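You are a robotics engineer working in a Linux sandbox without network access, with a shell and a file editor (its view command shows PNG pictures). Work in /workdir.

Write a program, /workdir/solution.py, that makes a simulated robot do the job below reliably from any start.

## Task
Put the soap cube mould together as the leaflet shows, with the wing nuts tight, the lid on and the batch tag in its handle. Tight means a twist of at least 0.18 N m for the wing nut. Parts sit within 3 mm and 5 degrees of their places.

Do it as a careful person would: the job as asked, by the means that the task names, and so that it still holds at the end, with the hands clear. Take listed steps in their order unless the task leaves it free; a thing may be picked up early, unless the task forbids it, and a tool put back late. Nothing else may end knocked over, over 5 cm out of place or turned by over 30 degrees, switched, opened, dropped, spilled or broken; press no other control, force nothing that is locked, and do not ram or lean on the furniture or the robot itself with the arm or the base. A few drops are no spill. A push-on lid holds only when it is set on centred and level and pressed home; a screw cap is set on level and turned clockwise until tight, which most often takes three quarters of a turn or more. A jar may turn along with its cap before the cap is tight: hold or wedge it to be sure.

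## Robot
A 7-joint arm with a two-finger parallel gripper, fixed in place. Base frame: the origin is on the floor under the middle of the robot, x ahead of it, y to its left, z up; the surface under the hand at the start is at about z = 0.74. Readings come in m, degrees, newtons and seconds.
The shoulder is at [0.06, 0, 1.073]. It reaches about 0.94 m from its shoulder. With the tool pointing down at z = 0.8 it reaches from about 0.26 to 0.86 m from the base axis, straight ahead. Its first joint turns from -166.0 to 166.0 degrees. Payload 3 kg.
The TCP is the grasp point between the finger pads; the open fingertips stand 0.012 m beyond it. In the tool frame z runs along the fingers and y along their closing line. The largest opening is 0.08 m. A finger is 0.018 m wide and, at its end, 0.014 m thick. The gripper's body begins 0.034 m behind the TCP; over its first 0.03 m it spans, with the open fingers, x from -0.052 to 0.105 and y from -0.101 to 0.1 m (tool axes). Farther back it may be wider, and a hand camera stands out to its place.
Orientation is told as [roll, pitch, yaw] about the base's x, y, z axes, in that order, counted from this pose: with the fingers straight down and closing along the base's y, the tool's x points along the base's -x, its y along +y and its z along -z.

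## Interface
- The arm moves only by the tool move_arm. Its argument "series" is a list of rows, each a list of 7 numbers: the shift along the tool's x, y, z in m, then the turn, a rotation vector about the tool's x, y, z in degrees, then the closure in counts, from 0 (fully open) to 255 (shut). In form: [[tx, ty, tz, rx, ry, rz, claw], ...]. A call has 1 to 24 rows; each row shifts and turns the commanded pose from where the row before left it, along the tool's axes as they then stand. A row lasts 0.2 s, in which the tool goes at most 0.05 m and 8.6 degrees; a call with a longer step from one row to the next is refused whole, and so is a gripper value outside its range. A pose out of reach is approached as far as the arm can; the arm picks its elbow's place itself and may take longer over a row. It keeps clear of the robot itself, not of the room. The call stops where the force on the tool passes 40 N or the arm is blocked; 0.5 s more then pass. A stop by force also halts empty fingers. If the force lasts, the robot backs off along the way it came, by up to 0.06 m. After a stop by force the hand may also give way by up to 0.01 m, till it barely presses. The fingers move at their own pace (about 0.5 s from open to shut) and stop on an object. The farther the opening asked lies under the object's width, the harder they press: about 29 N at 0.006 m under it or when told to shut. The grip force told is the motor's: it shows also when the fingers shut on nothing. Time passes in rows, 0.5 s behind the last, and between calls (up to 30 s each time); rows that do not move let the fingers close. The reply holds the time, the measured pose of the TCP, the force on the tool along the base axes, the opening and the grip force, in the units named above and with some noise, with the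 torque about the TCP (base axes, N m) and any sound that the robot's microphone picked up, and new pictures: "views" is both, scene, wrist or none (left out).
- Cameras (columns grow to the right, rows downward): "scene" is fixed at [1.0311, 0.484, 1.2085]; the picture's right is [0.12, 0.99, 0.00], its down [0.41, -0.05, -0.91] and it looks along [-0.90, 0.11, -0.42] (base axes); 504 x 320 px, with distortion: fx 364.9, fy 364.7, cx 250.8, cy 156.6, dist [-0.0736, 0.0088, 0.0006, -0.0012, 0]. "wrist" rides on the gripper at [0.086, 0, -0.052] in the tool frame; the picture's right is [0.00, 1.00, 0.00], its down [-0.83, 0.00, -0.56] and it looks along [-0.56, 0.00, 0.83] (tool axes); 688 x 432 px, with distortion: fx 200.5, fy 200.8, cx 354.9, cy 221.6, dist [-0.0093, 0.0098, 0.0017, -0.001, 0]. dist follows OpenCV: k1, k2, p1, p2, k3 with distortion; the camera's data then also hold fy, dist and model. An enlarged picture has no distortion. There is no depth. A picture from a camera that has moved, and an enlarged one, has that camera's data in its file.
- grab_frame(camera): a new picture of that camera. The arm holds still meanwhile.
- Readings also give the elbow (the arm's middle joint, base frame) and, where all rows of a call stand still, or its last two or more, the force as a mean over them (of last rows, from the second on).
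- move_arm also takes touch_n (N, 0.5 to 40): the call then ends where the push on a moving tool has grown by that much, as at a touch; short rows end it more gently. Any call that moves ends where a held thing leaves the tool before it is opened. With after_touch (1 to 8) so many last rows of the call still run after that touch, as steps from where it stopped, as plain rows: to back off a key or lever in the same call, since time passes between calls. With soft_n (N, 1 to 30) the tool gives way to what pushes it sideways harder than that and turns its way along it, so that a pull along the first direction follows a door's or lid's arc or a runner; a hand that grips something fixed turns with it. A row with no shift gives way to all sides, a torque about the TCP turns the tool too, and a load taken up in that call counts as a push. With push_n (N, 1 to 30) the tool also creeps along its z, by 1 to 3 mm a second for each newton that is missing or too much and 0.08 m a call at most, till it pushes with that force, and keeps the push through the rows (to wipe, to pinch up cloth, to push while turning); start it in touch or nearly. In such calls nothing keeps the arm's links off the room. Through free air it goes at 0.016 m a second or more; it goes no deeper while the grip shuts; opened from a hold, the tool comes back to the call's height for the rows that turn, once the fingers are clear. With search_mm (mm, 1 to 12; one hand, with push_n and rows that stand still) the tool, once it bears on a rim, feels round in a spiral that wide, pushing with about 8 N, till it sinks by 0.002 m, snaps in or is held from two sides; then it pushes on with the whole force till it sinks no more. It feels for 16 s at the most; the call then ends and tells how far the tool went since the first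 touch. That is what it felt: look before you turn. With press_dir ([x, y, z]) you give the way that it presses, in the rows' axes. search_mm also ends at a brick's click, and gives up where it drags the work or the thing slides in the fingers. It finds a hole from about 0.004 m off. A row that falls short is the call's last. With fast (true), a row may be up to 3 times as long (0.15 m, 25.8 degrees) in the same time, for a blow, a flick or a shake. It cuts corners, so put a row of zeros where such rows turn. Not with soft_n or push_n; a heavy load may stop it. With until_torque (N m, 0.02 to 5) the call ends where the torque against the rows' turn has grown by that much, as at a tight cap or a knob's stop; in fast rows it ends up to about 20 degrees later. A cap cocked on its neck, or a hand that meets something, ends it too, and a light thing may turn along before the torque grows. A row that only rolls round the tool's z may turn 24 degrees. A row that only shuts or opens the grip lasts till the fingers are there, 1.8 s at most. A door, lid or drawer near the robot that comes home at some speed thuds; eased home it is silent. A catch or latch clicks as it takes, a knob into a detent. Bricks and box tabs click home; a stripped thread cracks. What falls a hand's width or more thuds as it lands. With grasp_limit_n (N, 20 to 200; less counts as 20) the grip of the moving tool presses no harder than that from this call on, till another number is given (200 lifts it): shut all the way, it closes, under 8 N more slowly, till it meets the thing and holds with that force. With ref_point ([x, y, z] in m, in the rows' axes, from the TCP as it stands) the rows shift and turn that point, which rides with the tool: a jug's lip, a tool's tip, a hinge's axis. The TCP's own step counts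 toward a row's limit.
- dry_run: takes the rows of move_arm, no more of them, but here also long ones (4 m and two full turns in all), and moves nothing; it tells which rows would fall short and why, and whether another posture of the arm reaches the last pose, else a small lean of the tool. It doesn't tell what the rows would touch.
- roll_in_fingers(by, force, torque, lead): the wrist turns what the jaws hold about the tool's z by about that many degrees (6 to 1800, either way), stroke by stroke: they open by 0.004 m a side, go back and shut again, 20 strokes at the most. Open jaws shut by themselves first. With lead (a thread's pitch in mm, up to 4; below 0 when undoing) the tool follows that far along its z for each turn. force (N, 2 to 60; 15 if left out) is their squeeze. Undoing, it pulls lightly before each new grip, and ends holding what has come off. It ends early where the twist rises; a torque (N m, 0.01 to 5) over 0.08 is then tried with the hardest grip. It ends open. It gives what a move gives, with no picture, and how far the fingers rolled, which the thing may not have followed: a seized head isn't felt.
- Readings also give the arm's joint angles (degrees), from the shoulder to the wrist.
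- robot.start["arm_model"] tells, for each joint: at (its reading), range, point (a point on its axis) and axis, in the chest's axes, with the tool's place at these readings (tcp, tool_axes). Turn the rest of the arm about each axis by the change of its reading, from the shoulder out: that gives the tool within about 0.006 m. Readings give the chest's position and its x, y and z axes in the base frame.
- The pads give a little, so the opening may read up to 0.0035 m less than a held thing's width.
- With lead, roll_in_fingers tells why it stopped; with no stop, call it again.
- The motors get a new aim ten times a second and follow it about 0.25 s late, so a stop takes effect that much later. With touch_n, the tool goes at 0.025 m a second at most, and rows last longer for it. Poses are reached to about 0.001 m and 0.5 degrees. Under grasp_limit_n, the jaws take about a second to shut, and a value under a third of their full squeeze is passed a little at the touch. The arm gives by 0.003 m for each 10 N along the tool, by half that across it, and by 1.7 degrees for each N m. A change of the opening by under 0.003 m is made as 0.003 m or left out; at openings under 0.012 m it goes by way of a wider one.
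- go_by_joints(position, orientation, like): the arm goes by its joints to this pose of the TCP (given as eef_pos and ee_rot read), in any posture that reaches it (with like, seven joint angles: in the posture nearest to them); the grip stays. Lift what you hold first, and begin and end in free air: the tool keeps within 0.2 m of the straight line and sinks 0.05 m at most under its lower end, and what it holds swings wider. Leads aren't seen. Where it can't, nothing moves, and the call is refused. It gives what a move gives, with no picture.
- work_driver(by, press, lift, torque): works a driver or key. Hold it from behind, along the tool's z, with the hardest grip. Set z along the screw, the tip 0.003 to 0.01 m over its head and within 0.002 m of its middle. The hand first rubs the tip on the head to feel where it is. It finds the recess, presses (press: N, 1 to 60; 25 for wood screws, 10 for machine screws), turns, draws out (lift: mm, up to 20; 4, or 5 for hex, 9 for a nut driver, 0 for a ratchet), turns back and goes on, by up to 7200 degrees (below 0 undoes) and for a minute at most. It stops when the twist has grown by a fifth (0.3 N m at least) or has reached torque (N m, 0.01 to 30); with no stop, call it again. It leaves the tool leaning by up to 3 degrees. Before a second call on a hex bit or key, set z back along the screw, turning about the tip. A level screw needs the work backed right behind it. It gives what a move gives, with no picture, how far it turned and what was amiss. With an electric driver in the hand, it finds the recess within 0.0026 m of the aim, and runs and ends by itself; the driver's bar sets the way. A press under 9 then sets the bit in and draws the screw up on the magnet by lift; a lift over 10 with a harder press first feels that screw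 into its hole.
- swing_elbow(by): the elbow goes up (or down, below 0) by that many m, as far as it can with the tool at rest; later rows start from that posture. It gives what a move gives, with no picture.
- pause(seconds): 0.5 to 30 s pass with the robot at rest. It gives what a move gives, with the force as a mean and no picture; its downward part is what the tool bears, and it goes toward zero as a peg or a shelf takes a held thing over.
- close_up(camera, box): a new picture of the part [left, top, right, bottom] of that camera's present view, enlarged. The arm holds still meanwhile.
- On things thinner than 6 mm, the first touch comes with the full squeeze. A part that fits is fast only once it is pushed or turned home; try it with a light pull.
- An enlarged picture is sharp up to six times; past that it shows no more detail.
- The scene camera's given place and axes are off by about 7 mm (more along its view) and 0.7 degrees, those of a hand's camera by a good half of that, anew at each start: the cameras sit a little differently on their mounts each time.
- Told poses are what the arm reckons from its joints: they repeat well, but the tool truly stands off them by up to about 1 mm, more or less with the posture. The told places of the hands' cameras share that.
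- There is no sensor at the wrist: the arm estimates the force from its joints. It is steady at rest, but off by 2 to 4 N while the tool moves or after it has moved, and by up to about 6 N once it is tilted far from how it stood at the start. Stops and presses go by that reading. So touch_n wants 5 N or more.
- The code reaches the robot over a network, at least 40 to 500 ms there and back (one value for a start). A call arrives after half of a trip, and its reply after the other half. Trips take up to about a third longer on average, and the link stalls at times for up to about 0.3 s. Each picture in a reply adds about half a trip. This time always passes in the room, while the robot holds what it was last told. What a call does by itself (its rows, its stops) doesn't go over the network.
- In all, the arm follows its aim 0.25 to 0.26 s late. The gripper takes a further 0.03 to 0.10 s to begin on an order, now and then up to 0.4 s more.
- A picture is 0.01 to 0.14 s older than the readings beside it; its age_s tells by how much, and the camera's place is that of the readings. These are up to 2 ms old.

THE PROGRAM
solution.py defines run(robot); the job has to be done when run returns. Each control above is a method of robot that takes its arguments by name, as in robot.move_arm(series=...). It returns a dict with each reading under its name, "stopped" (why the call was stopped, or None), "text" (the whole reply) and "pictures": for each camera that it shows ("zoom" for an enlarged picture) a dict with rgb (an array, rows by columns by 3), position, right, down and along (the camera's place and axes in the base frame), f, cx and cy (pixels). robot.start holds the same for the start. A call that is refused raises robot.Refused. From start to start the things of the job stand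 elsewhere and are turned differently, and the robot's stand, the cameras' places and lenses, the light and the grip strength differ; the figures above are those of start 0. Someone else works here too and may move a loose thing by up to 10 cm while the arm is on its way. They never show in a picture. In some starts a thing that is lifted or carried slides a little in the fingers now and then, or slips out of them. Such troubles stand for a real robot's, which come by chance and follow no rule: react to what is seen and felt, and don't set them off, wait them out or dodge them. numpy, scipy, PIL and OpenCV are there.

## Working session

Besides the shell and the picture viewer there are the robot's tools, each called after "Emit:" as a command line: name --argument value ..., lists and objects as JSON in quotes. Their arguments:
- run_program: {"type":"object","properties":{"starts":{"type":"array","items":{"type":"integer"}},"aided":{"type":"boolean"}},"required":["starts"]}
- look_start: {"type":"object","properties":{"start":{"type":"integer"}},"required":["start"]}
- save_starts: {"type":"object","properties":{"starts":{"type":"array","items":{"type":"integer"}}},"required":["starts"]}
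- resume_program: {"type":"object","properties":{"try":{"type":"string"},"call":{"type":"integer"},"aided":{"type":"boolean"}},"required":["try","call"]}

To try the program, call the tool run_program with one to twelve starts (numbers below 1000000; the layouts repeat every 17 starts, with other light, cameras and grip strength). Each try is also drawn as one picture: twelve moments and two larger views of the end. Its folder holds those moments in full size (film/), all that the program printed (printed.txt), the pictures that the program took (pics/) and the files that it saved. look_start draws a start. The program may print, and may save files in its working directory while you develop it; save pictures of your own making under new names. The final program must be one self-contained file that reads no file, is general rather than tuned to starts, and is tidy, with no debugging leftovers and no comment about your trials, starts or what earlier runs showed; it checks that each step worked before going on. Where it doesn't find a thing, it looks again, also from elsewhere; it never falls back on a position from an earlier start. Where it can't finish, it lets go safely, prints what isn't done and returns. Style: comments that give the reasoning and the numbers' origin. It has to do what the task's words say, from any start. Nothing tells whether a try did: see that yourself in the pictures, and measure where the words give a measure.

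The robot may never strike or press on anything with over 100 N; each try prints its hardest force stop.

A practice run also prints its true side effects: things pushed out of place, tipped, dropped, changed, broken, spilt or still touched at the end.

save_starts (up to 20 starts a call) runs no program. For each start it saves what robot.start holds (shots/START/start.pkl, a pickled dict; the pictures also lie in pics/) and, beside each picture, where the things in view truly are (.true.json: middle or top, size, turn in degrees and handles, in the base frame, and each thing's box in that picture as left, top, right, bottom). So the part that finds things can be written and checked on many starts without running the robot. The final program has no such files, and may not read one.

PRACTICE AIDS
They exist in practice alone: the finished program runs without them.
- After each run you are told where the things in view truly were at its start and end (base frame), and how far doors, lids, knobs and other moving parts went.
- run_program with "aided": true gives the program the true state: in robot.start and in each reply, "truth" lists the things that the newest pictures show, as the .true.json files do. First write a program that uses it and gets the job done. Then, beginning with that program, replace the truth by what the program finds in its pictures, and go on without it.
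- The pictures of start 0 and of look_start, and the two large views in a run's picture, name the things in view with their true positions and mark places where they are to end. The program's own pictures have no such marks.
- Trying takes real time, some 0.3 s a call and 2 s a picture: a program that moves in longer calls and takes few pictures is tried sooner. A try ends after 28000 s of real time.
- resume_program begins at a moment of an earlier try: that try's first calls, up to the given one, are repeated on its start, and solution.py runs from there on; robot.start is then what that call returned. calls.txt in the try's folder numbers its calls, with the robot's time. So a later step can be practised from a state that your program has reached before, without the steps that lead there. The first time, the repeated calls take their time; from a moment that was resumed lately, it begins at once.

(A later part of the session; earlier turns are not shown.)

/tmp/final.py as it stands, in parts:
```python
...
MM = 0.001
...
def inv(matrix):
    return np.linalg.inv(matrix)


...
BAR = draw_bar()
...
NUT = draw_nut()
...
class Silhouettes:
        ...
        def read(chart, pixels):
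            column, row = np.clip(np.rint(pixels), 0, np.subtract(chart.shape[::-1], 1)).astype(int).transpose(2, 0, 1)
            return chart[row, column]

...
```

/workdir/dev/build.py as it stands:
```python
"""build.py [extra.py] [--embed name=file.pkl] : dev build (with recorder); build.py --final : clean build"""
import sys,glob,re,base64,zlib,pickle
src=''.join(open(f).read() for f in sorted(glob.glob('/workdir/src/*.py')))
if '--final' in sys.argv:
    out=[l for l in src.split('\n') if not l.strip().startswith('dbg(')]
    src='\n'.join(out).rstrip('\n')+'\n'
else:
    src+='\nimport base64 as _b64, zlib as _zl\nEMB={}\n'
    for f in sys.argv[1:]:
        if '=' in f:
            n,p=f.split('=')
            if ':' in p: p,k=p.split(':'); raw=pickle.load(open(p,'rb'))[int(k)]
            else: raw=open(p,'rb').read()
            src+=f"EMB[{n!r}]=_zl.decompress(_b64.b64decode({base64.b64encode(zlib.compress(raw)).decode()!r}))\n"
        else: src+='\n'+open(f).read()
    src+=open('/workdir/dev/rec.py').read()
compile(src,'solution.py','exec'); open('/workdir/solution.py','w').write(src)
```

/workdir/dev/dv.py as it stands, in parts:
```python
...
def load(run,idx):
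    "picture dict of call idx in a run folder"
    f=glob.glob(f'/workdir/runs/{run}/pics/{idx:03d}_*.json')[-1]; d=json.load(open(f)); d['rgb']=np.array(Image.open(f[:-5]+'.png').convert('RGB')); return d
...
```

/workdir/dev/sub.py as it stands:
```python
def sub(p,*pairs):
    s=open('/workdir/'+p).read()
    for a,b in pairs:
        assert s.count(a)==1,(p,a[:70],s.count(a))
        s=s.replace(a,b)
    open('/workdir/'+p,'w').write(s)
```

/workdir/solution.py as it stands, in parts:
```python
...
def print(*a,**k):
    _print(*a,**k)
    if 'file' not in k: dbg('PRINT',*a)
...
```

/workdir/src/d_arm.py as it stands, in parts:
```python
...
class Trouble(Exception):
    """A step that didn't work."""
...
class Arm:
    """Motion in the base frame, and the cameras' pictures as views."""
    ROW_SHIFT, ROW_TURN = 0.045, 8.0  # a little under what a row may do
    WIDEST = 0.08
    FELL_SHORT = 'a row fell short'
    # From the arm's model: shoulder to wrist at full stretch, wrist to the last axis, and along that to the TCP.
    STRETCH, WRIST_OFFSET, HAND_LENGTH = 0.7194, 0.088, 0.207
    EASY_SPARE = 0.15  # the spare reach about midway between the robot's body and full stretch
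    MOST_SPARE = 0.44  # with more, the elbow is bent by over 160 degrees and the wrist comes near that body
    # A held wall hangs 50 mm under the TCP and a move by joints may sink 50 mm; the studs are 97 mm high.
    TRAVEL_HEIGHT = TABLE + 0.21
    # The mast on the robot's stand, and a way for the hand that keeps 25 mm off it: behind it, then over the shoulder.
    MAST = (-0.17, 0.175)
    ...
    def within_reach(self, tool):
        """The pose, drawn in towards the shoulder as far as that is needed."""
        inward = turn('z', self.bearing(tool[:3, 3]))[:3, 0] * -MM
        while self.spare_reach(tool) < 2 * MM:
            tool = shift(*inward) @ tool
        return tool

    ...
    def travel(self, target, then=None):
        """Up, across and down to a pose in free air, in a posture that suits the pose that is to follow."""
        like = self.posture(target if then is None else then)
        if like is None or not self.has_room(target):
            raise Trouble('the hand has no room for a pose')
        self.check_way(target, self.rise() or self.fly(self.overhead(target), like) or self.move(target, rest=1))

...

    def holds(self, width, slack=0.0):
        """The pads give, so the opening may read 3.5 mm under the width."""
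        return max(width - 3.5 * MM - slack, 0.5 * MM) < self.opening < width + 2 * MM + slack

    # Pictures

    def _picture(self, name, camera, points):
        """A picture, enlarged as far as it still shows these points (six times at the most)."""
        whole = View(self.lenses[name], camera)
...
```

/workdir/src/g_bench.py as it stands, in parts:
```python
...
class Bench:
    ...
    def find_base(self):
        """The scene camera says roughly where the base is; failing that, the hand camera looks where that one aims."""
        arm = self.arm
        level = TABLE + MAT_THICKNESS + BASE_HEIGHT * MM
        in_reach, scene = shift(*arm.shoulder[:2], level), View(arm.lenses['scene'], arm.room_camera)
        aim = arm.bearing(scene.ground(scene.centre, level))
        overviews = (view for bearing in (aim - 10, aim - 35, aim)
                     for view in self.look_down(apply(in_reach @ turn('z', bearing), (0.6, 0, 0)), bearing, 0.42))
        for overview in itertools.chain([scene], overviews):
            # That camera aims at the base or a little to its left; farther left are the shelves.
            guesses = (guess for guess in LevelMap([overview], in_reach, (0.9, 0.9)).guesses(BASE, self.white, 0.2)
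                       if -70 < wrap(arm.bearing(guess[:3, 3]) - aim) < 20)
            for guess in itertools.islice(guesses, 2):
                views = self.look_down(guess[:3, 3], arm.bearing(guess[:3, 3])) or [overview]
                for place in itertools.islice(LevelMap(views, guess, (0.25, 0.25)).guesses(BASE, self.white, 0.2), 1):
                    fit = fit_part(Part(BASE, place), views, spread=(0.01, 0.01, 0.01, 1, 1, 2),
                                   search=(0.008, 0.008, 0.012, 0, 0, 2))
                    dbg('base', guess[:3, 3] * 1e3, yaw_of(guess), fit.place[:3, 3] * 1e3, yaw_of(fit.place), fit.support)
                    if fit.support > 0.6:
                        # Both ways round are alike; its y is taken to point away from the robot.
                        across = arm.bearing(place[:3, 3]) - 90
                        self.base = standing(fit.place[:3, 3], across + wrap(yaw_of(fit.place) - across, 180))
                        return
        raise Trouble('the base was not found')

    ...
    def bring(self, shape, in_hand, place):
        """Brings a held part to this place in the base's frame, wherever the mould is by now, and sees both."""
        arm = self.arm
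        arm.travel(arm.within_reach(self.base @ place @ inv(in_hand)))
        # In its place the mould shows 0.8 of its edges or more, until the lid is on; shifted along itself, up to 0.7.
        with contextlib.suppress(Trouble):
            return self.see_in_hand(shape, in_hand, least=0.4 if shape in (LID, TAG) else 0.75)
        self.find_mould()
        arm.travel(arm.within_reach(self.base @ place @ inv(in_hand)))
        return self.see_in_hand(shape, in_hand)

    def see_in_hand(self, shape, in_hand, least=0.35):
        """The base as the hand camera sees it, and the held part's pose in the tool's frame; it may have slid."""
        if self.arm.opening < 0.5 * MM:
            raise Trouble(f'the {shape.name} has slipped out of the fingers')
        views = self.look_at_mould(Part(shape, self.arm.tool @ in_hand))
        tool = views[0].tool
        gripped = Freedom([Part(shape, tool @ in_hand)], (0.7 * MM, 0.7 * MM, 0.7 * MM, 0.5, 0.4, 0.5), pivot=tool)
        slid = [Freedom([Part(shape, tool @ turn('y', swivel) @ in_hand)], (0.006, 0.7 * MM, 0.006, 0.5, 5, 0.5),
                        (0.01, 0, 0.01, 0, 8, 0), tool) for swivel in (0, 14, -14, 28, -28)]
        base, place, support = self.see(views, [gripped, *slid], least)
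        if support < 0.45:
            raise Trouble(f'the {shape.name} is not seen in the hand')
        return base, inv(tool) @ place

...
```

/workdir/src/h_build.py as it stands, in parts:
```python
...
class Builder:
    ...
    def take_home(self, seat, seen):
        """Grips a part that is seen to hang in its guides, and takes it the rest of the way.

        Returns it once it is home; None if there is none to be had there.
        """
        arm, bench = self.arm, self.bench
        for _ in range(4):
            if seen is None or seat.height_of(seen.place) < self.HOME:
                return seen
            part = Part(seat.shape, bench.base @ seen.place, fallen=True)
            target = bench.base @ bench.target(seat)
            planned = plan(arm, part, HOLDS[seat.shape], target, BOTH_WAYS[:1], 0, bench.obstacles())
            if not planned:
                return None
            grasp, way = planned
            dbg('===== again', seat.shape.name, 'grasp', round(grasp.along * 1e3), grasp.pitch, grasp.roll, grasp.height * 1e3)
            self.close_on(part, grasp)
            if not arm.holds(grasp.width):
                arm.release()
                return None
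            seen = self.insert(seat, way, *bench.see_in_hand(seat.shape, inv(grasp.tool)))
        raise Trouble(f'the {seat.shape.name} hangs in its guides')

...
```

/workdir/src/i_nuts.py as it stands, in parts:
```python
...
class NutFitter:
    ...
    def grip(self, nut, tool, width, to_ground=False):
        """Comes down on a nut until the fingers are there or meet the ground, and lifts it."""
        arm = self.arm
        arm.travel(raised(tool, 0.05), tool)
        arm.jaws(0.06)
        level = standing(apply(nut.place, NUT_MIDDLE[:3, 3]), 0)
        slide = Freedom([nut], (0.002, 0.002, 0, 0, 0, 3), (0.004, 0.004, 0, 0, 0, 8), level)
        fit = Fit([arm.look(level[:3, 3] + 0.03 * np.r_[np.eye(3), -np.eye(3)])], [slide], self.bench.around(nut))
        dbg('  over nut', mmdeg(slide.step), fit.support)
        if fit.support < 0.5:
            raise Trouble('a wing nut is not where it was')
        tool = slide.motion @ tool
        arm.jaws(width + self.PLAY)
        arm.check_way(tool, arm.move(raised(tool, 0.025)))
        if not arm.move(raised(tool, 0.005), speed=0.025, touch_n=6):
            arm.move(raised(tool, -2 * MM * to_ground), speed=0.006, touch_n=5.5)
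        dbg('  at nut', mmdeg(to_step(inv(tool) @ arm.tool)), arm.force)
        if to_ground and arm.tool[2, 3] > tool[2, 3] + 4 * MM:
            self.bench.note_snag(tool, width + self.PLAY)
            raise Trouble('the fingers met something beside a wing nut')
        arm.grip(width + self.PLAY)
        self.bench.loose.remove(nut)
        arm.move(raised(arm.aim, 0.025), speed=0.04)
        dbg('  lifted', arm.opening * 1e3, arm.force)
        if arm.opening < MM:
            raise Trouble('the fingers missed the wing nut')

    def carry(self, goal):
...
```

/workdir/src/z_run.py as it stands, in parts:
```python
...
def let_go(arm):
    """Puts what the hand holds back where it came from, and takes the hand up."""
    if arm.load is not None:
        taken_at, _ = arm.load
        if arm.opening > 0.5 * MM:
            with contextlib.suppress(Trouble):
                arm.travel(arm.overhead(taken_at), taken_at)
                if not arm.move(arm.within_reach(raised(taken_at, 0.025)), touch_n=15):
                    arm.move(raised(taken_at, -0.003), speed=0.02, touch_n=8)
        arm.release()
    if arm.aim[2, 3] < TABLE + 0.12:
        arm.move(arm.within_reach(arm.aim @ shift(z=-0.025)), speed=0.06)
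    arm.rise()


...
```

```bash
cd /workdir && python3 - <<'E'
exec(open('/workdir/dev/sub.py').read())
sub('src/g_bench.py',
("""        if self.arm.opening < 0.5 * MM:
            raise Trouble(f'the {shape.name} has slipped out of the fingers')
        views = self""","""        views = self"""),
("""        arm.travel(arm.within_reach(self.base @ place @ inv(in_hand)))
        # In its place""","""        arm.travel(arm.within_reach(self.base @ place @ inv(in_hand)))
        arm.check_load(shape)
        # In its place"""))
sub('src/d_arm.py',
("""    def holds(self, width, slack=0.0):
        \"\"\"The pads give, so the opening may read 3.5 mm under the width.\"\"\"
        return max(width - 3.5 * MM - slack, 0.5 * MM) < self.opening < width + 2 * MM + slack
""","""    def holds(self, width, slack=0.0):
        \"\"\"The pads give, so the opening may read 3.5 mm under the width.\"\"\"
        return max(width - 3.5 * MM - slack, self.EMPTY) < self.opening < width + 2 * MM + slack

    def check_load(self, shape):
        if self.opening < self.EMPTY:
            raise Trouble(f'the {shape.name} has slipped out of the fingers')
"""),
("""    WIDEST = 0.08
""","""    WIDEST, EMPTY = 0.08, 0.5 * MM  # openings; on the tag, the thinnest part, the jaws read 1.3 mm
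"""))
sub('src/i_nuts.py',
("""            if arm.opening < MM:
                raise Trouble('a wing nut has slipped out of the fingers')
""","""            arm.check_load(NUT)
"""))
sub('src/z_run.py',("if arm.opening > 0.5 * MM:","if arm.opening > arm.EMPTY:"))
sub('src/h_build.py',("""        if not arm.holds(grasp.width):
            raise Trouble('a clamp bar has slipped out of the fingers')
""","""        arm.check_load(BAR)
"""))
E
python3 - <<'E'
import pickle,glob,numpy as np
W=[]
for d in sorted(glob.glob('/workdir/runs/06[345]*')):
    L=pickle.load(open(d+'/rec.pkl','rb'))
    W+=[r['gripper_width'] for n,k,r in L[1:] if 'gripper_width' in r and r['gripper_width']<0.002]
print(np.unique(np.round(np.array(W)*1e3,1),return_counts=True))
E
python3 dev/build.py --final && cp solution.py /tmp/final.py && python3 dev/lint.py /tmp/final.py; awk 'length>120' /tmp/final.py | wc -l; python3 dev/build.py
```

```text
(array([0. , 1.2, 1.3, 1.4, 1.5, 1.6, 1.7, 1.8]), array([ 82,   7,  27,  83,  89,  90,  39, 422]))
UNDEFINED move speed
0
```

Emit:
run_program --starts '[143,144,155,156,157,158,159,160,161,162,163,164]'

```text
start 143: the program ran to its end; ended at 1080 s after 537 calls; force stops 0; side effects: none; picture: runs/066_start143/film.png
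truly, at the start (base frame, m): cube mould base middle [0.145, 0.729, 0.793], turned -2.0 degrees; long mould wall middle [-0.139, 0.635, 0.774], turned -2.0 degrees; short mould wall middle [0.497, 0.65, 0.774], turned -92.0 degrees; long divider middle [0.443, 0.797, 0.771], turned -2.0 degrees; clamp bar middle [0.14, 0.594, 0.762], turned 88.0 degrees; long mould wall middle [-0.141, 0.58, 0.774], turned 178.0 degrees; short mould wall middle [0.542, 0.648, 0.774], turned 88.0 degrees; long divider middle [0.441, 0.755, 0.771], turned -2.0 degrees; clamp bar middle [0.137, 0.532, 0.762], turned 88.0 degrees; short divider middle [0.327, 0.656, 0.771], turned 88.0 degrees; short divider middle [0.368, 0.655, 0.771], turned 88.0 degrees; short divider middle [0.409, 0.653, 0.771], turned 88.0 degrees; short divider middle [0.45, 0.652, 0.771], turned 88.0 degrees; mould lid middle [-0.18, 0.781, 0.767], turned -94.0 degrees; batch tag middle [0.507, 0.534, 0.774], turned -2.0 degrees; wing nut middle [0.288, 0.494, 0.758], turned 55.0 degrees
truly, at the end (base frame, m): cube mould base middle [0.145, 0.731, 0.793], turned -2.0 degrees; long mould wall middle [0.148, 0.8, 0.794], turned -3.0 degrees; short mould wall middle [0.251, 0.727, 0.794], turned -93.0 degrees; long divider middle [0.443, 0.798, 0.771], turned -2.0 degrees; clamp bar middle [0.137, 0.541, 0.772], turned -2.0 degrees; long mould wall middle [0.142, 0.661, 0.794], turned 178.0 degrees; short mould wall middle [0.585, 0.648, 0.752], turned 95.0 degrees; long divider middle [0.442, 0.756, 0.771], turned -2.0 degrees; clamp bar middle [0.137, 0.534, 0.762], turned 88.0 degrees; short divider middle [0.327, 0.658, 0.771], turned 88.0 degrees; short divider middle [0.368, 0.656, 0.771], turned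 88.0 degrees; short divider middle [0.409, 0.654, 0.771], turned 88.0 degrees; short divider middle [0.45, 0.653, 0.771], turned 88.0 degrees; mould lid middle [-0.18, 0.784, 0.767], turned -94.0 degrees; batch tag middle [0.507, 0.535, 0.774], turned -2.0 degrees; wing nut middle [0.287, 0.495, 0.758], turned 55.0 degrees
the arm was stopped on its way: stopped in row 5: the held thing left the tool; the commanded pose is now the measured one; looking again
the hand finds no room at the short wall; looking again
the hand finds no room at the short wall; looking again
the hand finds no room at the short wall; looking again
the hand finds no room at the short wall; looking again
the hand finds no room at the short wall; looking again
the hand finds no room at the short wall; looking again
Stopped: the fingers missed the short wall. Not done: short wall, long divider, long divider, short divider, short divider, short divider, short divider, clamp bar, clamp bar, wing nut, wing nut, wing nut, wing nut, lid, batch tag.
real s 1371 cpu 302

start 144: the program ran to its end; ended at 1050 s after 571 calls; force stops 0; side effects: none; picture: runs/066_start144/film.png
truly, at the start (base frame, m): cube mould base middle [0.1, 0.706, 0.793], turned 0.0 degrees; long mould wall middle [-0.18, 0.6, 0.774], turned 0.0 degrees; short mould wall middle [0.455, 0.642, 0.774], turned -90.0 degrees; long divider middle [0.394, 0.787, 0.771], turned 0.0 degrees; clamp bar middle [0.1, 0.571, 0.762], turned 90.0 degrees; long mould wall middle [-0.137, 0.505, 0.774], turned -179.0 degrees; short mould wall middle [0.5, 0.642, 0.774], turned 90.0 degrees; long divider middle [0.395, 0.745, 0.771], turned 0.0 degrees; clamp bar middle [0.1, 0.509, 0.762], turned 90.0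 degrees; short divider middle [0.285, 0.642, 0.771], turned 90.0 degrees; short divider middle [0.326, 0.642, 0.771], turned 90.0 degrees; short divider middle [0.367, 0.642, 0.771], turned 90.0 degrees; short divider middle [0.408, 0.642, 0.771], turned 90.0 degrees; mould lid middle [-0.182, 0.752, 0.767], turned 90.0 degrees; batch tag middle [0.47, 0.527, 0.774], turned 0.0 degrees; wing nut middle [0.237, 0.586, 0.758], turned 98.0 degrees
truly, at the end (base frame, m): cube mould base middle [0.1, 0.706, 0.793], turned 0.0 degrees; long mould wall middle [0.1, 0.777, 0.794], turned 0.0 degrees; short mould wall middle [0.205, 0.708, 0.794], turned -90.0 degrees; long divider middle [0.099, 0.687, 0.791], turned 0.0 degrees; clamp bar middle [0.101, 0.517, 0.772], turned 0.0 degrees; long mould wall middle [0.099, 0.637, 0.794], turned -180.0 degrees; short mould wall middle [-0.006, 0.707, 0.794], turned 90.0 degrees; long divider middle [0.1, 0.728, 0.791], turned 0.0 degrees; clamp bar middle [0.1, 0.509, 0.762], turned 90.0 degrees; short divider middle [0.038, 0.707, 0.791], turned -90.0 degrees; short divider middle [0.079, 0.707, 0.791], turned -90.0 degrees; short divider middle [0.119, 0.707, 0.791], turned 90.0 degrees; short divider middle [0.233, 0.7, 0.791], turned 99.0 degrees; mould lid middle [-0.182, 0.752, 0.767], turned 90.0 degrees; batch tag middle [0.47, 0.527, 0.774], turned 0.0 degrees; wing nut middle [0.237, 0.586, 0.758], turned 98.0 degrees
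the arm was stopped on its way: the held thing left the tool; the commanded pose is now the measured one; looking again
the hand finds no room at the short divider; looking again
the hand finds no room at the short divider; looking again
the hand finds no room at the short divider; looking again
the fingers met something beside the short divider; looking again
the hand finds no room at the short divider; looking again
the hand finds no room at the short divider; looking again
Stopped: the hand finds no room at the short divider. Not done: short divider, clamp bar, clamp bar, wing nut, wing nut, wing nut, wing nut, lid, batch tag.
real s 1821 cpu 547

start 155: the program ran to its end; ended at 1798 s after 1015 calls; force stops 0; side effects: none; picture: runs/066_start155/film.png
truly, at the start (base frame, m): cube mould base middle [0.185, 0.721, 0.793], turned -1.0 degrees; long mould wall middle [-0.098, 0.623, 0.774], turned -1.0 degrees; short mould wall middle [0.538, 0.647, 0.774], turned -91.0 degrees; long divider middle [0.482, 0.793, 0.771], turned -1.0 degrees; clamp bar middle [0.181, 0.586, 0.762], turned 89.0 degrees; long mould wall middle [-0.143, 0.58, 0.774], turned 1.0 degrees; short mould wall middle [0.583, 0.646, 0.774], turned 89.0 degrees; long divider middle [0.481, 0.751, 0.771], turned -1.0 degrees; clamp bar middle [0.18, 0.524, 0.762], turned 89.0 degrees; short divider middle [0.368, 0.651, 0.771], turned 89.0 degrees; short divider middle [0.409, 0.65, 0.771], turned 89.0 degrees; short divider middle [0.45, 0.649, 0.771], turned 89.0 degrees; short divider middle [0.491, 0.648, 0.771], turned 89.0 degrees; mould lid middle [-0.1, 0.748, 0.767], turned -1.0 degrees; batch tag middle [0.55, 0.532, 0.774], turned -1.0 degrees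; wing nut middle [0.471, 0.489, 0.758], turned -170.0 degrees
truly, at the end (base frame, m): cube mould base middle [0.187, 0.715, 0.793], turned -3.0 degrees; long mould wall middle [0.19, 0.785, 0.794], turned -3.0 degrees; short mould wall middle [0.294, 0.712, 0.794], turned -93.0 degrees; long divider middle [0.186, 0.695, 0.791], turned -2.0 degrees; clamp bar middle [0.311, 0.71, 0.824], turned -3.0 degrees; long mould wall middle [0.184, 0.645, 0.794], turned 177.0 degrees; short mould wall middle [0.082, 0.721, 0.794], turned 87.0 degrees; long divider middle [0.188, 0.736, 0.791], turned -2.0 degrees; clamp bar middle [0.063, 0.721, 0.824], turned -3.0 degrees; short divider middle [0.127, 0.719, 0.791], turned -93.0 degrees; short divider middle [0.167, 0.716, 0.791], turned 87.0 degrees; short divider middle [0.207, 0.715, 0.791], turned 87.0 degrees; short divider middle [0.248, 0.713, 0.791], turned 87.0 degrees; mould lid middle [0.187, 0.715, 0.832], turned -2.0 degrees; batch tag middle [0.187, 0.715, 0.861], turned -2.0 degrees; wing nut middle [0.314, 0.779, 0.838], turned -139.0 degrees
the short divider is not where it was; looking again
real s 2974 cpu 301

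start 156: the program ran to its end; ended at 2164 s after 998 calls; force stops 0; side effects: none; picture: runs/066_start156/film.png
truly, at the start (base frame, m): cube mould base middle [0.116, 0.678, 0.793], turned -1.0 degrees; long mould wall middle [-0.166, 0.579, 0.774], turned -1.0 degrees; short mould wall middle [0.469, 0.605, 0.774], turned -91.0 degrees; long divider middle [0.413, 0.752, 0.771], turned -1.0 degrees; clamp bar middle [0.113, 0.543, 0.762], turned 89.0 degrees; long mould wall middle [-0.21, 0.469, 0.774], turned 171.0 degrees; short mould wall middle [0.515, 0.604, 0.774], turned 89.0 degrees; long divider middle [0.412, 0.71, 0.771], turned -1.0 degrees; clamp bar middle [0.112, 0.481, 0.762], turned 89.0 degrees; short divider middle [0.299, 0.609, 0.771], turned 89.0 degrees; short divider middle [0.34, 0.608, 0.771], turned 89.0 degrees; short divider middle [0.381, 0.607, 0.771], turned 89.0 degrees; short divider middle [0.422, 0.606, 0.771], turned 89.0 degrees; mould lid middle [-0.188, 0.718, 0.767], turned -179.0 degrees; batch tag middle [0.482, 0.49, 0.774], turned -1.0 degrees; wing nut middle [0.247, 0.5, 0.758], turned 89.0 degrees
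truly, at the end (base frame, m): cube mould base middle [0.117, 0.678, 0.793], turned -2.0 degrees; long mould wall middle [0.119, 0.748, 0.794], turned -2.0 degrees; short mould wall middle [0.223, 0.676, 0.794], turned -91.0 degrees; long divider middle [0.117, 0.658, 0.791], turned -2.0 degrees; clamp bar middle [0.241, 0.674, 0.824], turned -2.0 degrees; long mould wall middle [0.115, 0.608, 0.794], turned 178.0 degrees; short mould wall middle [0.012, 0.682, 0.794], turned 88.0 degrees; long divider middle [0.118, 0.699, 0.791], turned -2.0 degrees; clamp bar middle [-0.008, 0.681, 0.824], turned 178.0 degrees; short divider middle [0.056, 0.68, 0.791], turned -92.0 degrees; short divider middle [0.097, 0.679, 0.791], turned 88.0 degrees; short divider middle [0.137, 0.678, 0.791], turned 88.0 degrees; short divider middle [0.178, 0.677, 0.791], turned 88.0 degrees; mould lid middle [0.117, 0.678, 0.832], turned 178.0 degrees; batch tag middle [0.118, 0.678, 0.861], turned -2.0 degrees; wing nut middle [0.243, 0.744, 0.838], turned 159.0 degrees
the lid is not where it was; looking again
real s 3303 cpu 305

start 157: the program ran to its end; ended at 1508 s after 878 calls; force stops 0; side effects: none; picture: runs/066_start157/film.png
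truly, at the start (base frame, m): cube mould base middle [0.118, 0.616, 0.793], turned -1.0 degrees; long mould wall middle [-0.164, 0.516, 0.774], turned -1.0 degrees; short mould wall middle [0.472, 0.544, 0.774], turned -91.0 degrees; long divider middle [0.415, 0.69, 0.771], turned -1.0 degrees; clamp bar middle [0.116, 0.481, 0.762], turned 89.0 degrees; long mould wall middle [-0.26, 0.462, 0.774], turned 176.0 degrees; short mould wall middle [0.517, 0.543, 0.774], turned 89.0 degrees; long divider middle [0.414, 0.648, 0.771], turned -1.0 degrees; clamp bar middle [0.114, 0.419, 0.762], turned 89.0 degrees; short divider middle [0.302, 0.547, 0.771], turned 89.0 degrees; short divider middle [0.343, 0.546, 0.771], turned 89.0 degrees; short divider middle [0.384, 0.546, 0.771], turned 89.0 degrees; short divider middle [0.425, 0.545, 0.771], turned 89.0 degrees; mould lid middle [-0.259, 0.663, 0.767], turned 10.0 degrees; batch tag middle [0.485, 0.428, 0.774], turned -1.0 degrees; wing nut middle [0.235, 0.385, 0.758], turned -34.0 degrees
truly, at the end (base frame, m): cube mould base middle [0.118, 0.616, 0.793], turned -1.0 degrees; long mould wall middle [0.119, 0.686, 0.794], turned -1.0 degrees; short mould wall middle [0.223, 0.614, 0.794], turned -92.0 degrees; long divider middle [0.117, 0.596, 0.791], turned -1.0 degrees; clamp bar middle [0.242, 0.613, 0.824], turned -1.0 degrees; long mould wall middle [0.116, 0.546, 0.794], turned 179.0 degrees; short mould wall middle [0.011, 0.618, 0.794], turned 89.0 degrees; long divider middle [0.118, 0.637, 0.791], turned -1.0 degrees; clamp bar middle [-0.007, 0.619, 0.824], turned 179.0 degrees; short divider middle [0.056, 0.617, 0.791], turned -91.0 degrees; short divider middle [0.097, 0.617, 0.791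], turned 89.0 degrees; short divider middle [0.138, 0.616, 0.791], turned 89.0 degrees; short divider middle [0.178, 0.616, 0.791], turned 89.0 degrees; mould lid middle [0.118, 0.615, 0.832], turned -1.0 degrees; batch tag middle [0.118, 0.616, 0.861], turned -1.0 degrees; wing nut middle [-0.008, 0.548, 0.838], turned -180.0 degrees
real s 2482 cpu 227

start 158: the program ran to its end; ended at 1853 s after 1012 calls; force stops 0; side effects: none; picture: runs/066_start158/film.png
truly, at the start (base frame, m): cube mould base middle [0.142, 0.619, 0.793], turned 1.0 degrees; long mould wall middle [-0.189, 0.524, 0.774], turned 0.0 degrees; short mould wall middle [0.498, 0.56, 0.774], turned -89.0 degrees; long divider middle [0.436, 0.704, 0.771], turned 1.0 degrees; clamp bar middle [0.145, 0.484, 0.762], turned 91.0 degrees; long mould wall middle [-0.135, 0.454, 0.774], turned -179.0 degrees; short mould wall middle [0.544, 0.561, 0.774], turned 91.0 degrees; long divider middle [0.437, 0.662, 0.771], turned 1.0 degrees; clamp bar middle [0.146, 0.422, 0.762], turned 91.0 degrees; short divider middle [0.328, 0.557, 0.771], turned 91.0 degrees; short divider middle [0.369, 0.558, 0.771], turned 91.0 degrees; short divider middle [0.41, 0.559, 0.771], turned 91.0 degrees; short divider middle [0.451, 0.559, 0.771], turned 91.0 degrees; mould lid middle [-0.143, 0.634, 0.767], turned 1.0 degrees; batch tag middle [0.515, 0.446, 0.774], turned 1.0 degrees; wing nut middle [0.438, 0.376, 0.747], turned 168.0 degrees
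truly, at the end (base frame, m): cube mould base middle [0.142, 0.619, 0.793], turned 1.0 degrees; long mould wall middle [0.141, 0.69, 0.794], turned 1.0 degrees; short mould wall middle [0.248, 0.622, 0.794], turned -89.0 degrees; long divider middle [0.143, 0.6, 0.791], turned 1.0 degrees; clamp bar middle [0.266, 0.621, 0.824], turned 1.0 degrees; long mould wall middle [0.144, 0.55, 0.794], turned -179.0 degrees; short mould wall middle [0.037, 0.619, 0.794], turned 91.0 degrees; long divider middle [0.142, 0.641, 0.791], turned 1.0 degrees; clamp bar middle [0.018, 0.617, 0.824], turned -179.0 degrees; short divider middle [0.081, 0.62, 0.791], turned -89.0 degrees; short divider middle [0.122, 0.62, 0.791], turned -89.0 degrees; short divider middle [0.163, 0.621, 0.791], turned 91.0 degrees; short divider middle [0.203, 0.622, 0.791], turned 91.0 degrees; mould lid middle [0.142, 0.62, 0.832], turned 1.0 degrees; batch tag middle [0.142, 0.621, 0.861], turned 1.0 degrees; wing nut middle [0.017, 0.687, 0.838], turned -8.0 degrees
the fingers missed the short divider; looking again
the fingers missed the clamp bar; looking again
real s 2845 cpu 290

start 159: the program ran to its end; ended at 1817 s after 977 calls; force stops 0; side effects: none; picture: runs/066_start159/film.png
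truly, at the start (base frame, m): cube mould base middle [0.165, 0.72, 0.793], turned 0.0 degrees; long mould wall middle [-0.212, 0.617, 0.774], turned 171.0 degrees; short mould wall middle [0.52, 0.655, 0.774], turned -90.0 degrees; long divider middle [0.46, 0.8, 0.771], turned 0.0 degrees; clamp bar middle [0.165, 0.585, 0.762], turned 90.0 degrees; long mould wall middle [-0.082, 0.55, 0.774], turned -5.0 degrees; short mould wall middle [0.565, 0.655, 0.774], turned 90.0 degrees; long divider middle [0.46, 0.758, 0.771], turned 0.0 degrees; clamp bar middle [0.165, 0.523, 0.762], turned 90.0 degrees; short divider middle [0.35, 0.655, 0.771], turned 90.0 degrees; short divider middle [0.391, 0.655, 0.771], turned 90.0 degrees; short divider middle [0.432, 0.655, 0.771], turned 90.0 degrees; short divider middle [0.473, 0.655, 0.771], turned 90.0 degrees; mould lid middle [-0.118, 0.748, 0.767], turned 176.0 degrees; batch tag middle [0.535, 0.54, 0.774], turned 0.0 degrees; wing nut middle [0.289, 0.57, 0.758], turned 23.0 degrees
truly, at the end (base frame, m): cube mould base middle [0.167, 0.718, 0.793], turned 0.0 degrees; long mould wall middle [0.167, 0.648, 0.794], turned -180.0 degrees; short mould wall middle [0.272, 0.718, 0.794], turned -90.0 degrees; long divider middle [0.166, 0.698, 0.791], turned 0.0 degrees; clamp bar middle [0.291, 0.718, 0.824], turned 0.0 degrees; long mould wall middle [0.166, 0.788, 0.794], turned 0.0 degrees; short mould wall middle [0.06, 0.717, 0.794], turned 90.0 degrees; long divider middle [0.166, 0.739, 0.791], turned 0.0 degrees; clamp bar middle [0.043, 0.717, 0.824], turned -180.0 degrees; short divider middle [0.105, 0.717, 0.791], turned 90.0 degrees; short divider middle [0.146, 0.718, 0.791], turned 90.0 degrees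; short divider middle [0.186, 0.718, 0.791], turned 90.0 degrees; short divider middle [0.227, 0.719, 0.791], turned 90.0 degrees; mould lid middle [0.167, 0.717, 0.832], turned -180.0 degrees; batch tag middle [0.167, 0.718, 0.861], turned 0.0 degrees; wing nut middle [0.043, 0.648, 0.838], turned 162.0 degrees
a wing nut is not where it was; looking again
real s 3000 cpu 292

start 160: the program ran to its end; ended at 1612 s after 943 calls; force stops 0; side effects: none; picture: runs/066_start160/film.png
truly, at the start (base frame, m): cube mould base middle [0.145, 0.729, 0.793], turned -2.0 degrees; long mould wall middle [-0.139, 0.635, 0.774], turned -2.0 degrees; short mould wall middle [0.497, 0.65, 0.774], turned -92.0 degrees; long divider middle [0.443, 0.797, 0.771], turned -2.0 degrees; clamp bar middle [0.14, 0.594, 0.762], turned 88.0 degrees; long mould wall middle [-0.141, 0.58, 0.774], turned 178.0 degrees; short mould wall middle [0.542, 0.648, 0.774], turned 88.0 degrees; long divider middle [0.441, 0.755, 0.771], turned -2.0 degrees; clamp bar middle [0.137, 0.532, 0.762], turned 88.0 degrees; short divider middle [0.327, 0.656, 0.771], turned 88.0 degrees; short divider middle [0.368, 0.655, 0.771], turned 88.0 degrees; short divider middle [0.409, 0.653, 0.771], turned 88.0 degrees; short divider middle [0.45, 0.652, 0.771], turned 88.0 degrees; mould lid middle [-0.18, 0.781, 0.767], turned -94.0 degrees; batch tag middle [0.507, 0.534, 0.774], turned -2.0 degrees; wing nut middle [0.288, 0.494, 0.758], turned 55.0 degrees
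truly, at the end (base frame, m): cube mould base middle [0.145, 0.724, 0.793], turned -3.0 degrees; long mould wall middle [0.149, 0.794, 0.794], turned -3.0 degrees; short mould wall middle [0.252, 0.719, 0.794], turned -93.0 degrees; long divider middle [0.145, 0.704, 0.791], turned -3.0 degrees; clamp bar middle [0.269, 0.718, 0.824], turned -3.0 degrees; long mould wall middle [0.142, 0.654, 0.794], turned 177.0 degrees; short mould wall middle [0.039, 0.729, 0.794], turned 87.0 degrees; long divider middle [0.147, 0.745, 0.791], turned -3.0 degrees; clamp bar middle [0.021, 0.73, 0.824], turned -3.0 degrees; short divider middle [0.084, 0.728, 0.791], turned 87.0 degrees; short divider middle [0.125, 0.726, 0.791], turned 87.0 degrees; short divider middle [0.166, 0.724, 0.791], turned 87.0 degrees; short divider middle [0.207, 0.721, 0.791], turned 87.0 degrees; mould lid middle [0.144, 0.724, 0.832], turned 177.0 degrees; batch tag middle [0.145, 0.725, 0.861], turned -3.0 degrees; wing nut middle [0.266, 0.648, 0.838], turned -109.0 degrees
the arm was stopped on its way: stopped in row 5: the held thing left the tool; the commanded pose is now the measured one; looking again
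real s 2688 cpu 258

start 161: the program ran to its end; ended at 2199 s after 1086 calls; force stops 0; side effects: none; picture: runs/066_start161/film.png
truly, at the start (base frame, m): cube mould base middle [0.1, 0.706, 0.793], turned 0.0 degrees; long mould wall middle [-0.18, 0.6, 0.774], turned 0.0 degrees; short mould wall middle [0.455, 0.642, 0.774], turned -90.0 degrees; long divider middle [0.394, 0.787, 0.771], turned 0.0 degrees; clamp bar middle [0.1, 0.571, 0.762], turned 90.0 degrees; long mould wall middle [-0.137, 0.505, 0.774], turned -179.0 degrees; short mould wall middle [0.5, 0.642, 0.774], turned 90.0 degrees; long divider middle [0.395, 0.745, 0.771], turned 0.0 degrees; clamp bar middle [0.1, 0.509, 0.762], turned 90.0 degrees; short divider middle [0.285, 0.642, 0.771], turned 90.0 degrees; short divider middle [0.326, 0.642, 0.771], turned 90.0 degrees; short divider middle [0.367, 0.642, 0.771], turned 90.0 degrees; short divider middle [0.408, 0.642, 0.771], turned 90.0 degrees; mould lid middle [-0.182, 0.752, 0.767], turned 90.0 degrees; batch tag middle [0.47, 0.527, 0.774], turned 0.0 degrees; wing nut middle [0.237, 0.586, 0.758], turned 98.0 degrees
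truly, at the end (base frame, m): cube mould base middle [0.1, 0.707, 0.793], turned 0.0 degrees; long mould wall middle [0.099, 0.777, 0.794], turned 1.0 degrees; short mould wall middle [0.205, 0.709, 0.794], turned -90.0 degrees; long divider middle [0.099, 0.687, 0.791], turned 1.0 degrees; clamp bar middle [0.225, 0.707, 0.824], turned 1.0 degrees; long mould wall middle [0.1, 0.637, 0.794], turned -179.0 degrees; short mould wall middle [-0.007, 0.707, 0.794], turned 91.0 degrees; long divider middle [0.099, 0.728, 0.791], turned 1.0 degrees; clamp bar middle [-0.025, 0.706, 0.824], turned 1.0 degrees; short divider middle [0.038, 0.707, 0.791], turned -89.0 degrees; short divider middle [0.078, 0.707, 0.791], turned -90.0 degrees; short divider middle [0.119, 0.708, 0.791], turned 90.0 degrees; short divider middle [0.16, 0.709, 0.791], turned 90.0 degrees; mould lid middle [0.1, 0.707, 0.832], turned 1.0 degrees; batch tag middle [0.1, 0.707, 0.861], turned 0.0 degrees; wing nut middle [0.225, 0.638, 0.838], turned -29.0 degrees
the fingers missed the wing nut; looking again
the fingers missed the wing nut; looking again
the arm was stopped on its way: a row fell short; looking again
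real s 3402 cpu 428

start 162: the program ran to its end; ended at 1799 s after 949 calls; force stops 0; side effects: none; picture: runs/066_start162/film.png
truly, at the start (base frame, m): cube mould base middle [0.411, 0.601, 0.793], turned -45.0 degrees; long mould wall middle [0.139, 0.724, 0.774], turned -45.0 degrees; short mould wall middle [0.617, 0.304, 0.774], turned -135.0 degrees; long divider middle [0.677, 0.449, 0.771], turned -45.0 degrees; clamp bar middle [0.316, 0.505, 0.762], turned 45.0 degrees; long mould wall middle [0.1, 0.685, 0.774], turned 135.0 degrees; short mould wall middle [0.649, 0.272, 0.774], turned 45.0 degrees; long divider middle [0.647, 0.419, 0.771], turned -45.0 degrees; clamp bar middle [0.272, 0.461, 0.762], turned 45.0 degrees; short divider middle [0.496, 0.424, 0.771], turned 45.0 degrees; short divider middle [0.525, 0.395, 0.771], turned 45.0 degrees; short divider middle [0.554, 0.366, 0.771], turned 45.0 degrees; short divider middle [0.583, 0.337, 0.771], turned 45.0 degrees; mould lid middle [0.237, 0.827, 0.767], turned -47.0 degrees; batch tag middle [0.546, 0.212, 0.774], turned -45.0 degrees; wing nut middle [0.165, 0.527, 0.758], turned -106.0 degrees
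truly, at the end (base frame, m): cube mould base middle [0.41, 0.601, 0.793], turned -46.0 degrees; long mould wall middle [0.46, 0.65, 0.794], turned -46.0 degrees; short mould wall middle [0.484, 0.527, 0.794], turned -136.0 degrees; long divider middle [0.395, 0.588, 0.791], turned -45.0 degrees; clamp bar middle [0.497, 0.512, 0.824], turned -45.0 degrees; long mould wall middle [0.36, 0.552, 0.794], turned 134.0 degrees; short mould wall middle [0.336, 0.677, 0.794], turned 44.0 degrees; long divider middle [0.425, 0.616, 0.791], turned -45.0 degrees; clamp bar middle [0.323, 0.69, 0.824], turned -46.0 degrees; short divider middle [0.368, 0.645, 0.791], turned -136.0 degrees; short divider middle [0.396, 0.617, 0.791], turned 44.0 degrees; short divider middle [0.425, 0.588, 0.791], turned 44.0 degrees; short divider middle [0.453, 0.558, 0.791], turned 44.0 degrees; mould lid middle [0.41, 0.601, 0.832], turned -46.0 degrees; batch tag middle [0.41, 0.601, 0.861], turned -46.0 degrees; wing nut middle [0.547, 0.561, 0.838], turned -48.0 degrees
a wing nut is not where it was; looking again
real s 2900 cpu 291

start 163: the program ran to its end; ended at 1669 s after 940 calls; force stops 0; side effects: none; picture: runs/066_start163/film.png
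truly, at the start (base frame, m): cube mould base middle [0.155, 0.721, 0.793], turned 0.0 degrees; long mould wall middle [-0.125, 0.615, 0.774], turned 0.0 degrees; short mould wall middle [0.51, 0.657, 0.774], turned -90.0 degrees; long divider middle [0.449, 0.802, 0.771], turned 0.0 degrees; clamp bar middle [0.155, 0.586, 0.762], turned 90.0 degrees; long mould wall middle [-0.161, 0.526, 0.774], turned 24.0 degrees; short mould wall middle [0.555, 0.658, 0.774], turned 90.0 degrees; long divider middle [0.449, 0.76, 0.771], turned 0.0 degrees; clamp bar middle [0.155, 0.524, 0.762], turned 90.0 degrees; short divider middle [0.34, 0.657, 0.771], turned 90.0 degrees; short divider middle [0.381, 0.657, 0.771], turned 90.0 degrees; short divider middle [0.422, 0.657, 0.771], turned 90.0 degrees; short divider middle [0.463, 0.657, 0.771], turned 90.0 degrees; mould lid middle [-0.187, 0.769, 0.767], turned 107.0 degrees; batch tag middle [0.525, 0.542, 0.774], turned 0.0 degrees; wing nut middle [0.421, 0.476, 0.747], turned -7.0 degrees
truly, at the end (base frame, m): cube mould base middle [0.154, 0.72, 0.793], turned 0.0 degrees; long mould wall middle [0.153, 0.79, 0.794], turned 0.0 degrees; short mould wall middle [0.259, 0.722, 0.794], turned -90.0 degrees; long divider middle [0.154, 0.7, 0.791], turned 1.0 degrees; clamp bar middle [0.279, 0.72, 0.824], turned 0.0 degrees; long mould wall middle [0.154, 0.649, 0.794], turned -180.0 degrees; short mould wall middle [0.047, 0.718, 0.794], turned 90.0 degrees; long divider middle [0.153, 0.741, 0.791], turned 1.0 degrees; clamp bar middle [0.03, 0.719, 0.824], turned -180.0 degrees; short divider middle [0.093, 0.72, 0.791], turned 90.0 degrees; short divider middle [0.133, 0.72, 0.791], turned -90.0 degrees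; short divider middle [0.174, 0.721, 0.791], turned 90.0 degrees; short divider middle [0.214, 0.721, 0.791], turned 90.0 degrees; mould lid middle [0.155, 0.72, 0.832], turned -180.0 degrees; batch tag middle [0.154, 0.72, 0.861], turned 0.0 degrees; wing nut middle [0.279, 0.65, 0.838], turned 128.0 degrees
real s 2845 cpu 258

start 164: the program ran to its end; ended at 1597 s after 863 calls; force stops 0; side effects: none; picture: runs/066_start164/film.png
truly, at the start (base frame, m): cube mould base middle [0.2, 0.614, 0.793], turned 0.0 degrees; long mould wall middle [-0.079, 0.507, 0.774], turned 0.0 degrees; short mould wall middle [0.555, 0.552, 0.774], turned -90.0 degrees; long divider middle [0.494, 0.697, 0.771], turned 0.0 degrees; clamp bar middle [0.201, 0.479, 0.762], turned 90.0 degrees; long mould wall middle [-0.079, 0.452, 0.774], turned -180.0 degrees; short mould wall middle [0.601, 0.553, 0.774], turned 90.0 degrees; long divider middle [0.495, 0.655, 0.771], turned 0.0 degrees; clamp bar middle [0.202, 0.417, 0.762], turned 90.0 degrees; short divider middle [0.386, 0.551, 0.771], turned 90.0 degrees; short divider middle [0.427, 0.551, 0.771], turned 90.0 degrees; short divider middle [0.468, 0.552, 0.771], turned 90.0 degrees; short divider middle [0.509, 0.552, 0.771], turned 90.0 degrees; mould lid middle [-0.112, 0.677, 0.767], turned -92.0 degrees; batch tag middle [0.572, 0.437, 0.774], turned 0.0 degrees; wing nut middle [0.337, 0.44, 0.758], turned 90.0 degrees
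truly, at the end (base frame, m): cube mould base middle [0.2, 0.613, 0.793], turned 0.0 degrees; long mould wall middle [0.199, 0.684, 0.794], turned 0.0 degrees; short mould wall middle [0.305, 0.615, 0.794], turned -89.0 degrees; long divider middle [0.2, 0.593, 0.791], turned 1.0 degrees; clamp bar middle [0.324, 0.614, 0.824], turned 1.0 degrees; long mould wall middle [0.2, 0.543, 0.794], turned -180.0 degrees; short mould wall middle [0.094, 0.612, 0.794], turned 91.0 degrees; long divider middle [0.199, 0.634, 0.791], turned 1.0 degrees; clamp bar middle [0.076, 0.612, 0.824], turned 1.0 degrees; short divider middle [0.138, 0.613, 0.791], turned 91.0 degrees; short divider middle [0.18, 0.614, 0.791], turned -89.0 degrees; short divider middle [0.22, 0.614, 0.791], turned 91.0 degrees; short divider middle [0.26, 0.614, 0.791], turned 91.0 degrees; mould lid middle [0.2, 0.614, 0.832], turned -180.0 degrees; batch tag middle [0.2, 0.615, 0.861], turned 0.0 degrees; wing nut middle [0.325, 0.544, 0.838], turned 150.0 degrees
real s 2619 cpu 232
```

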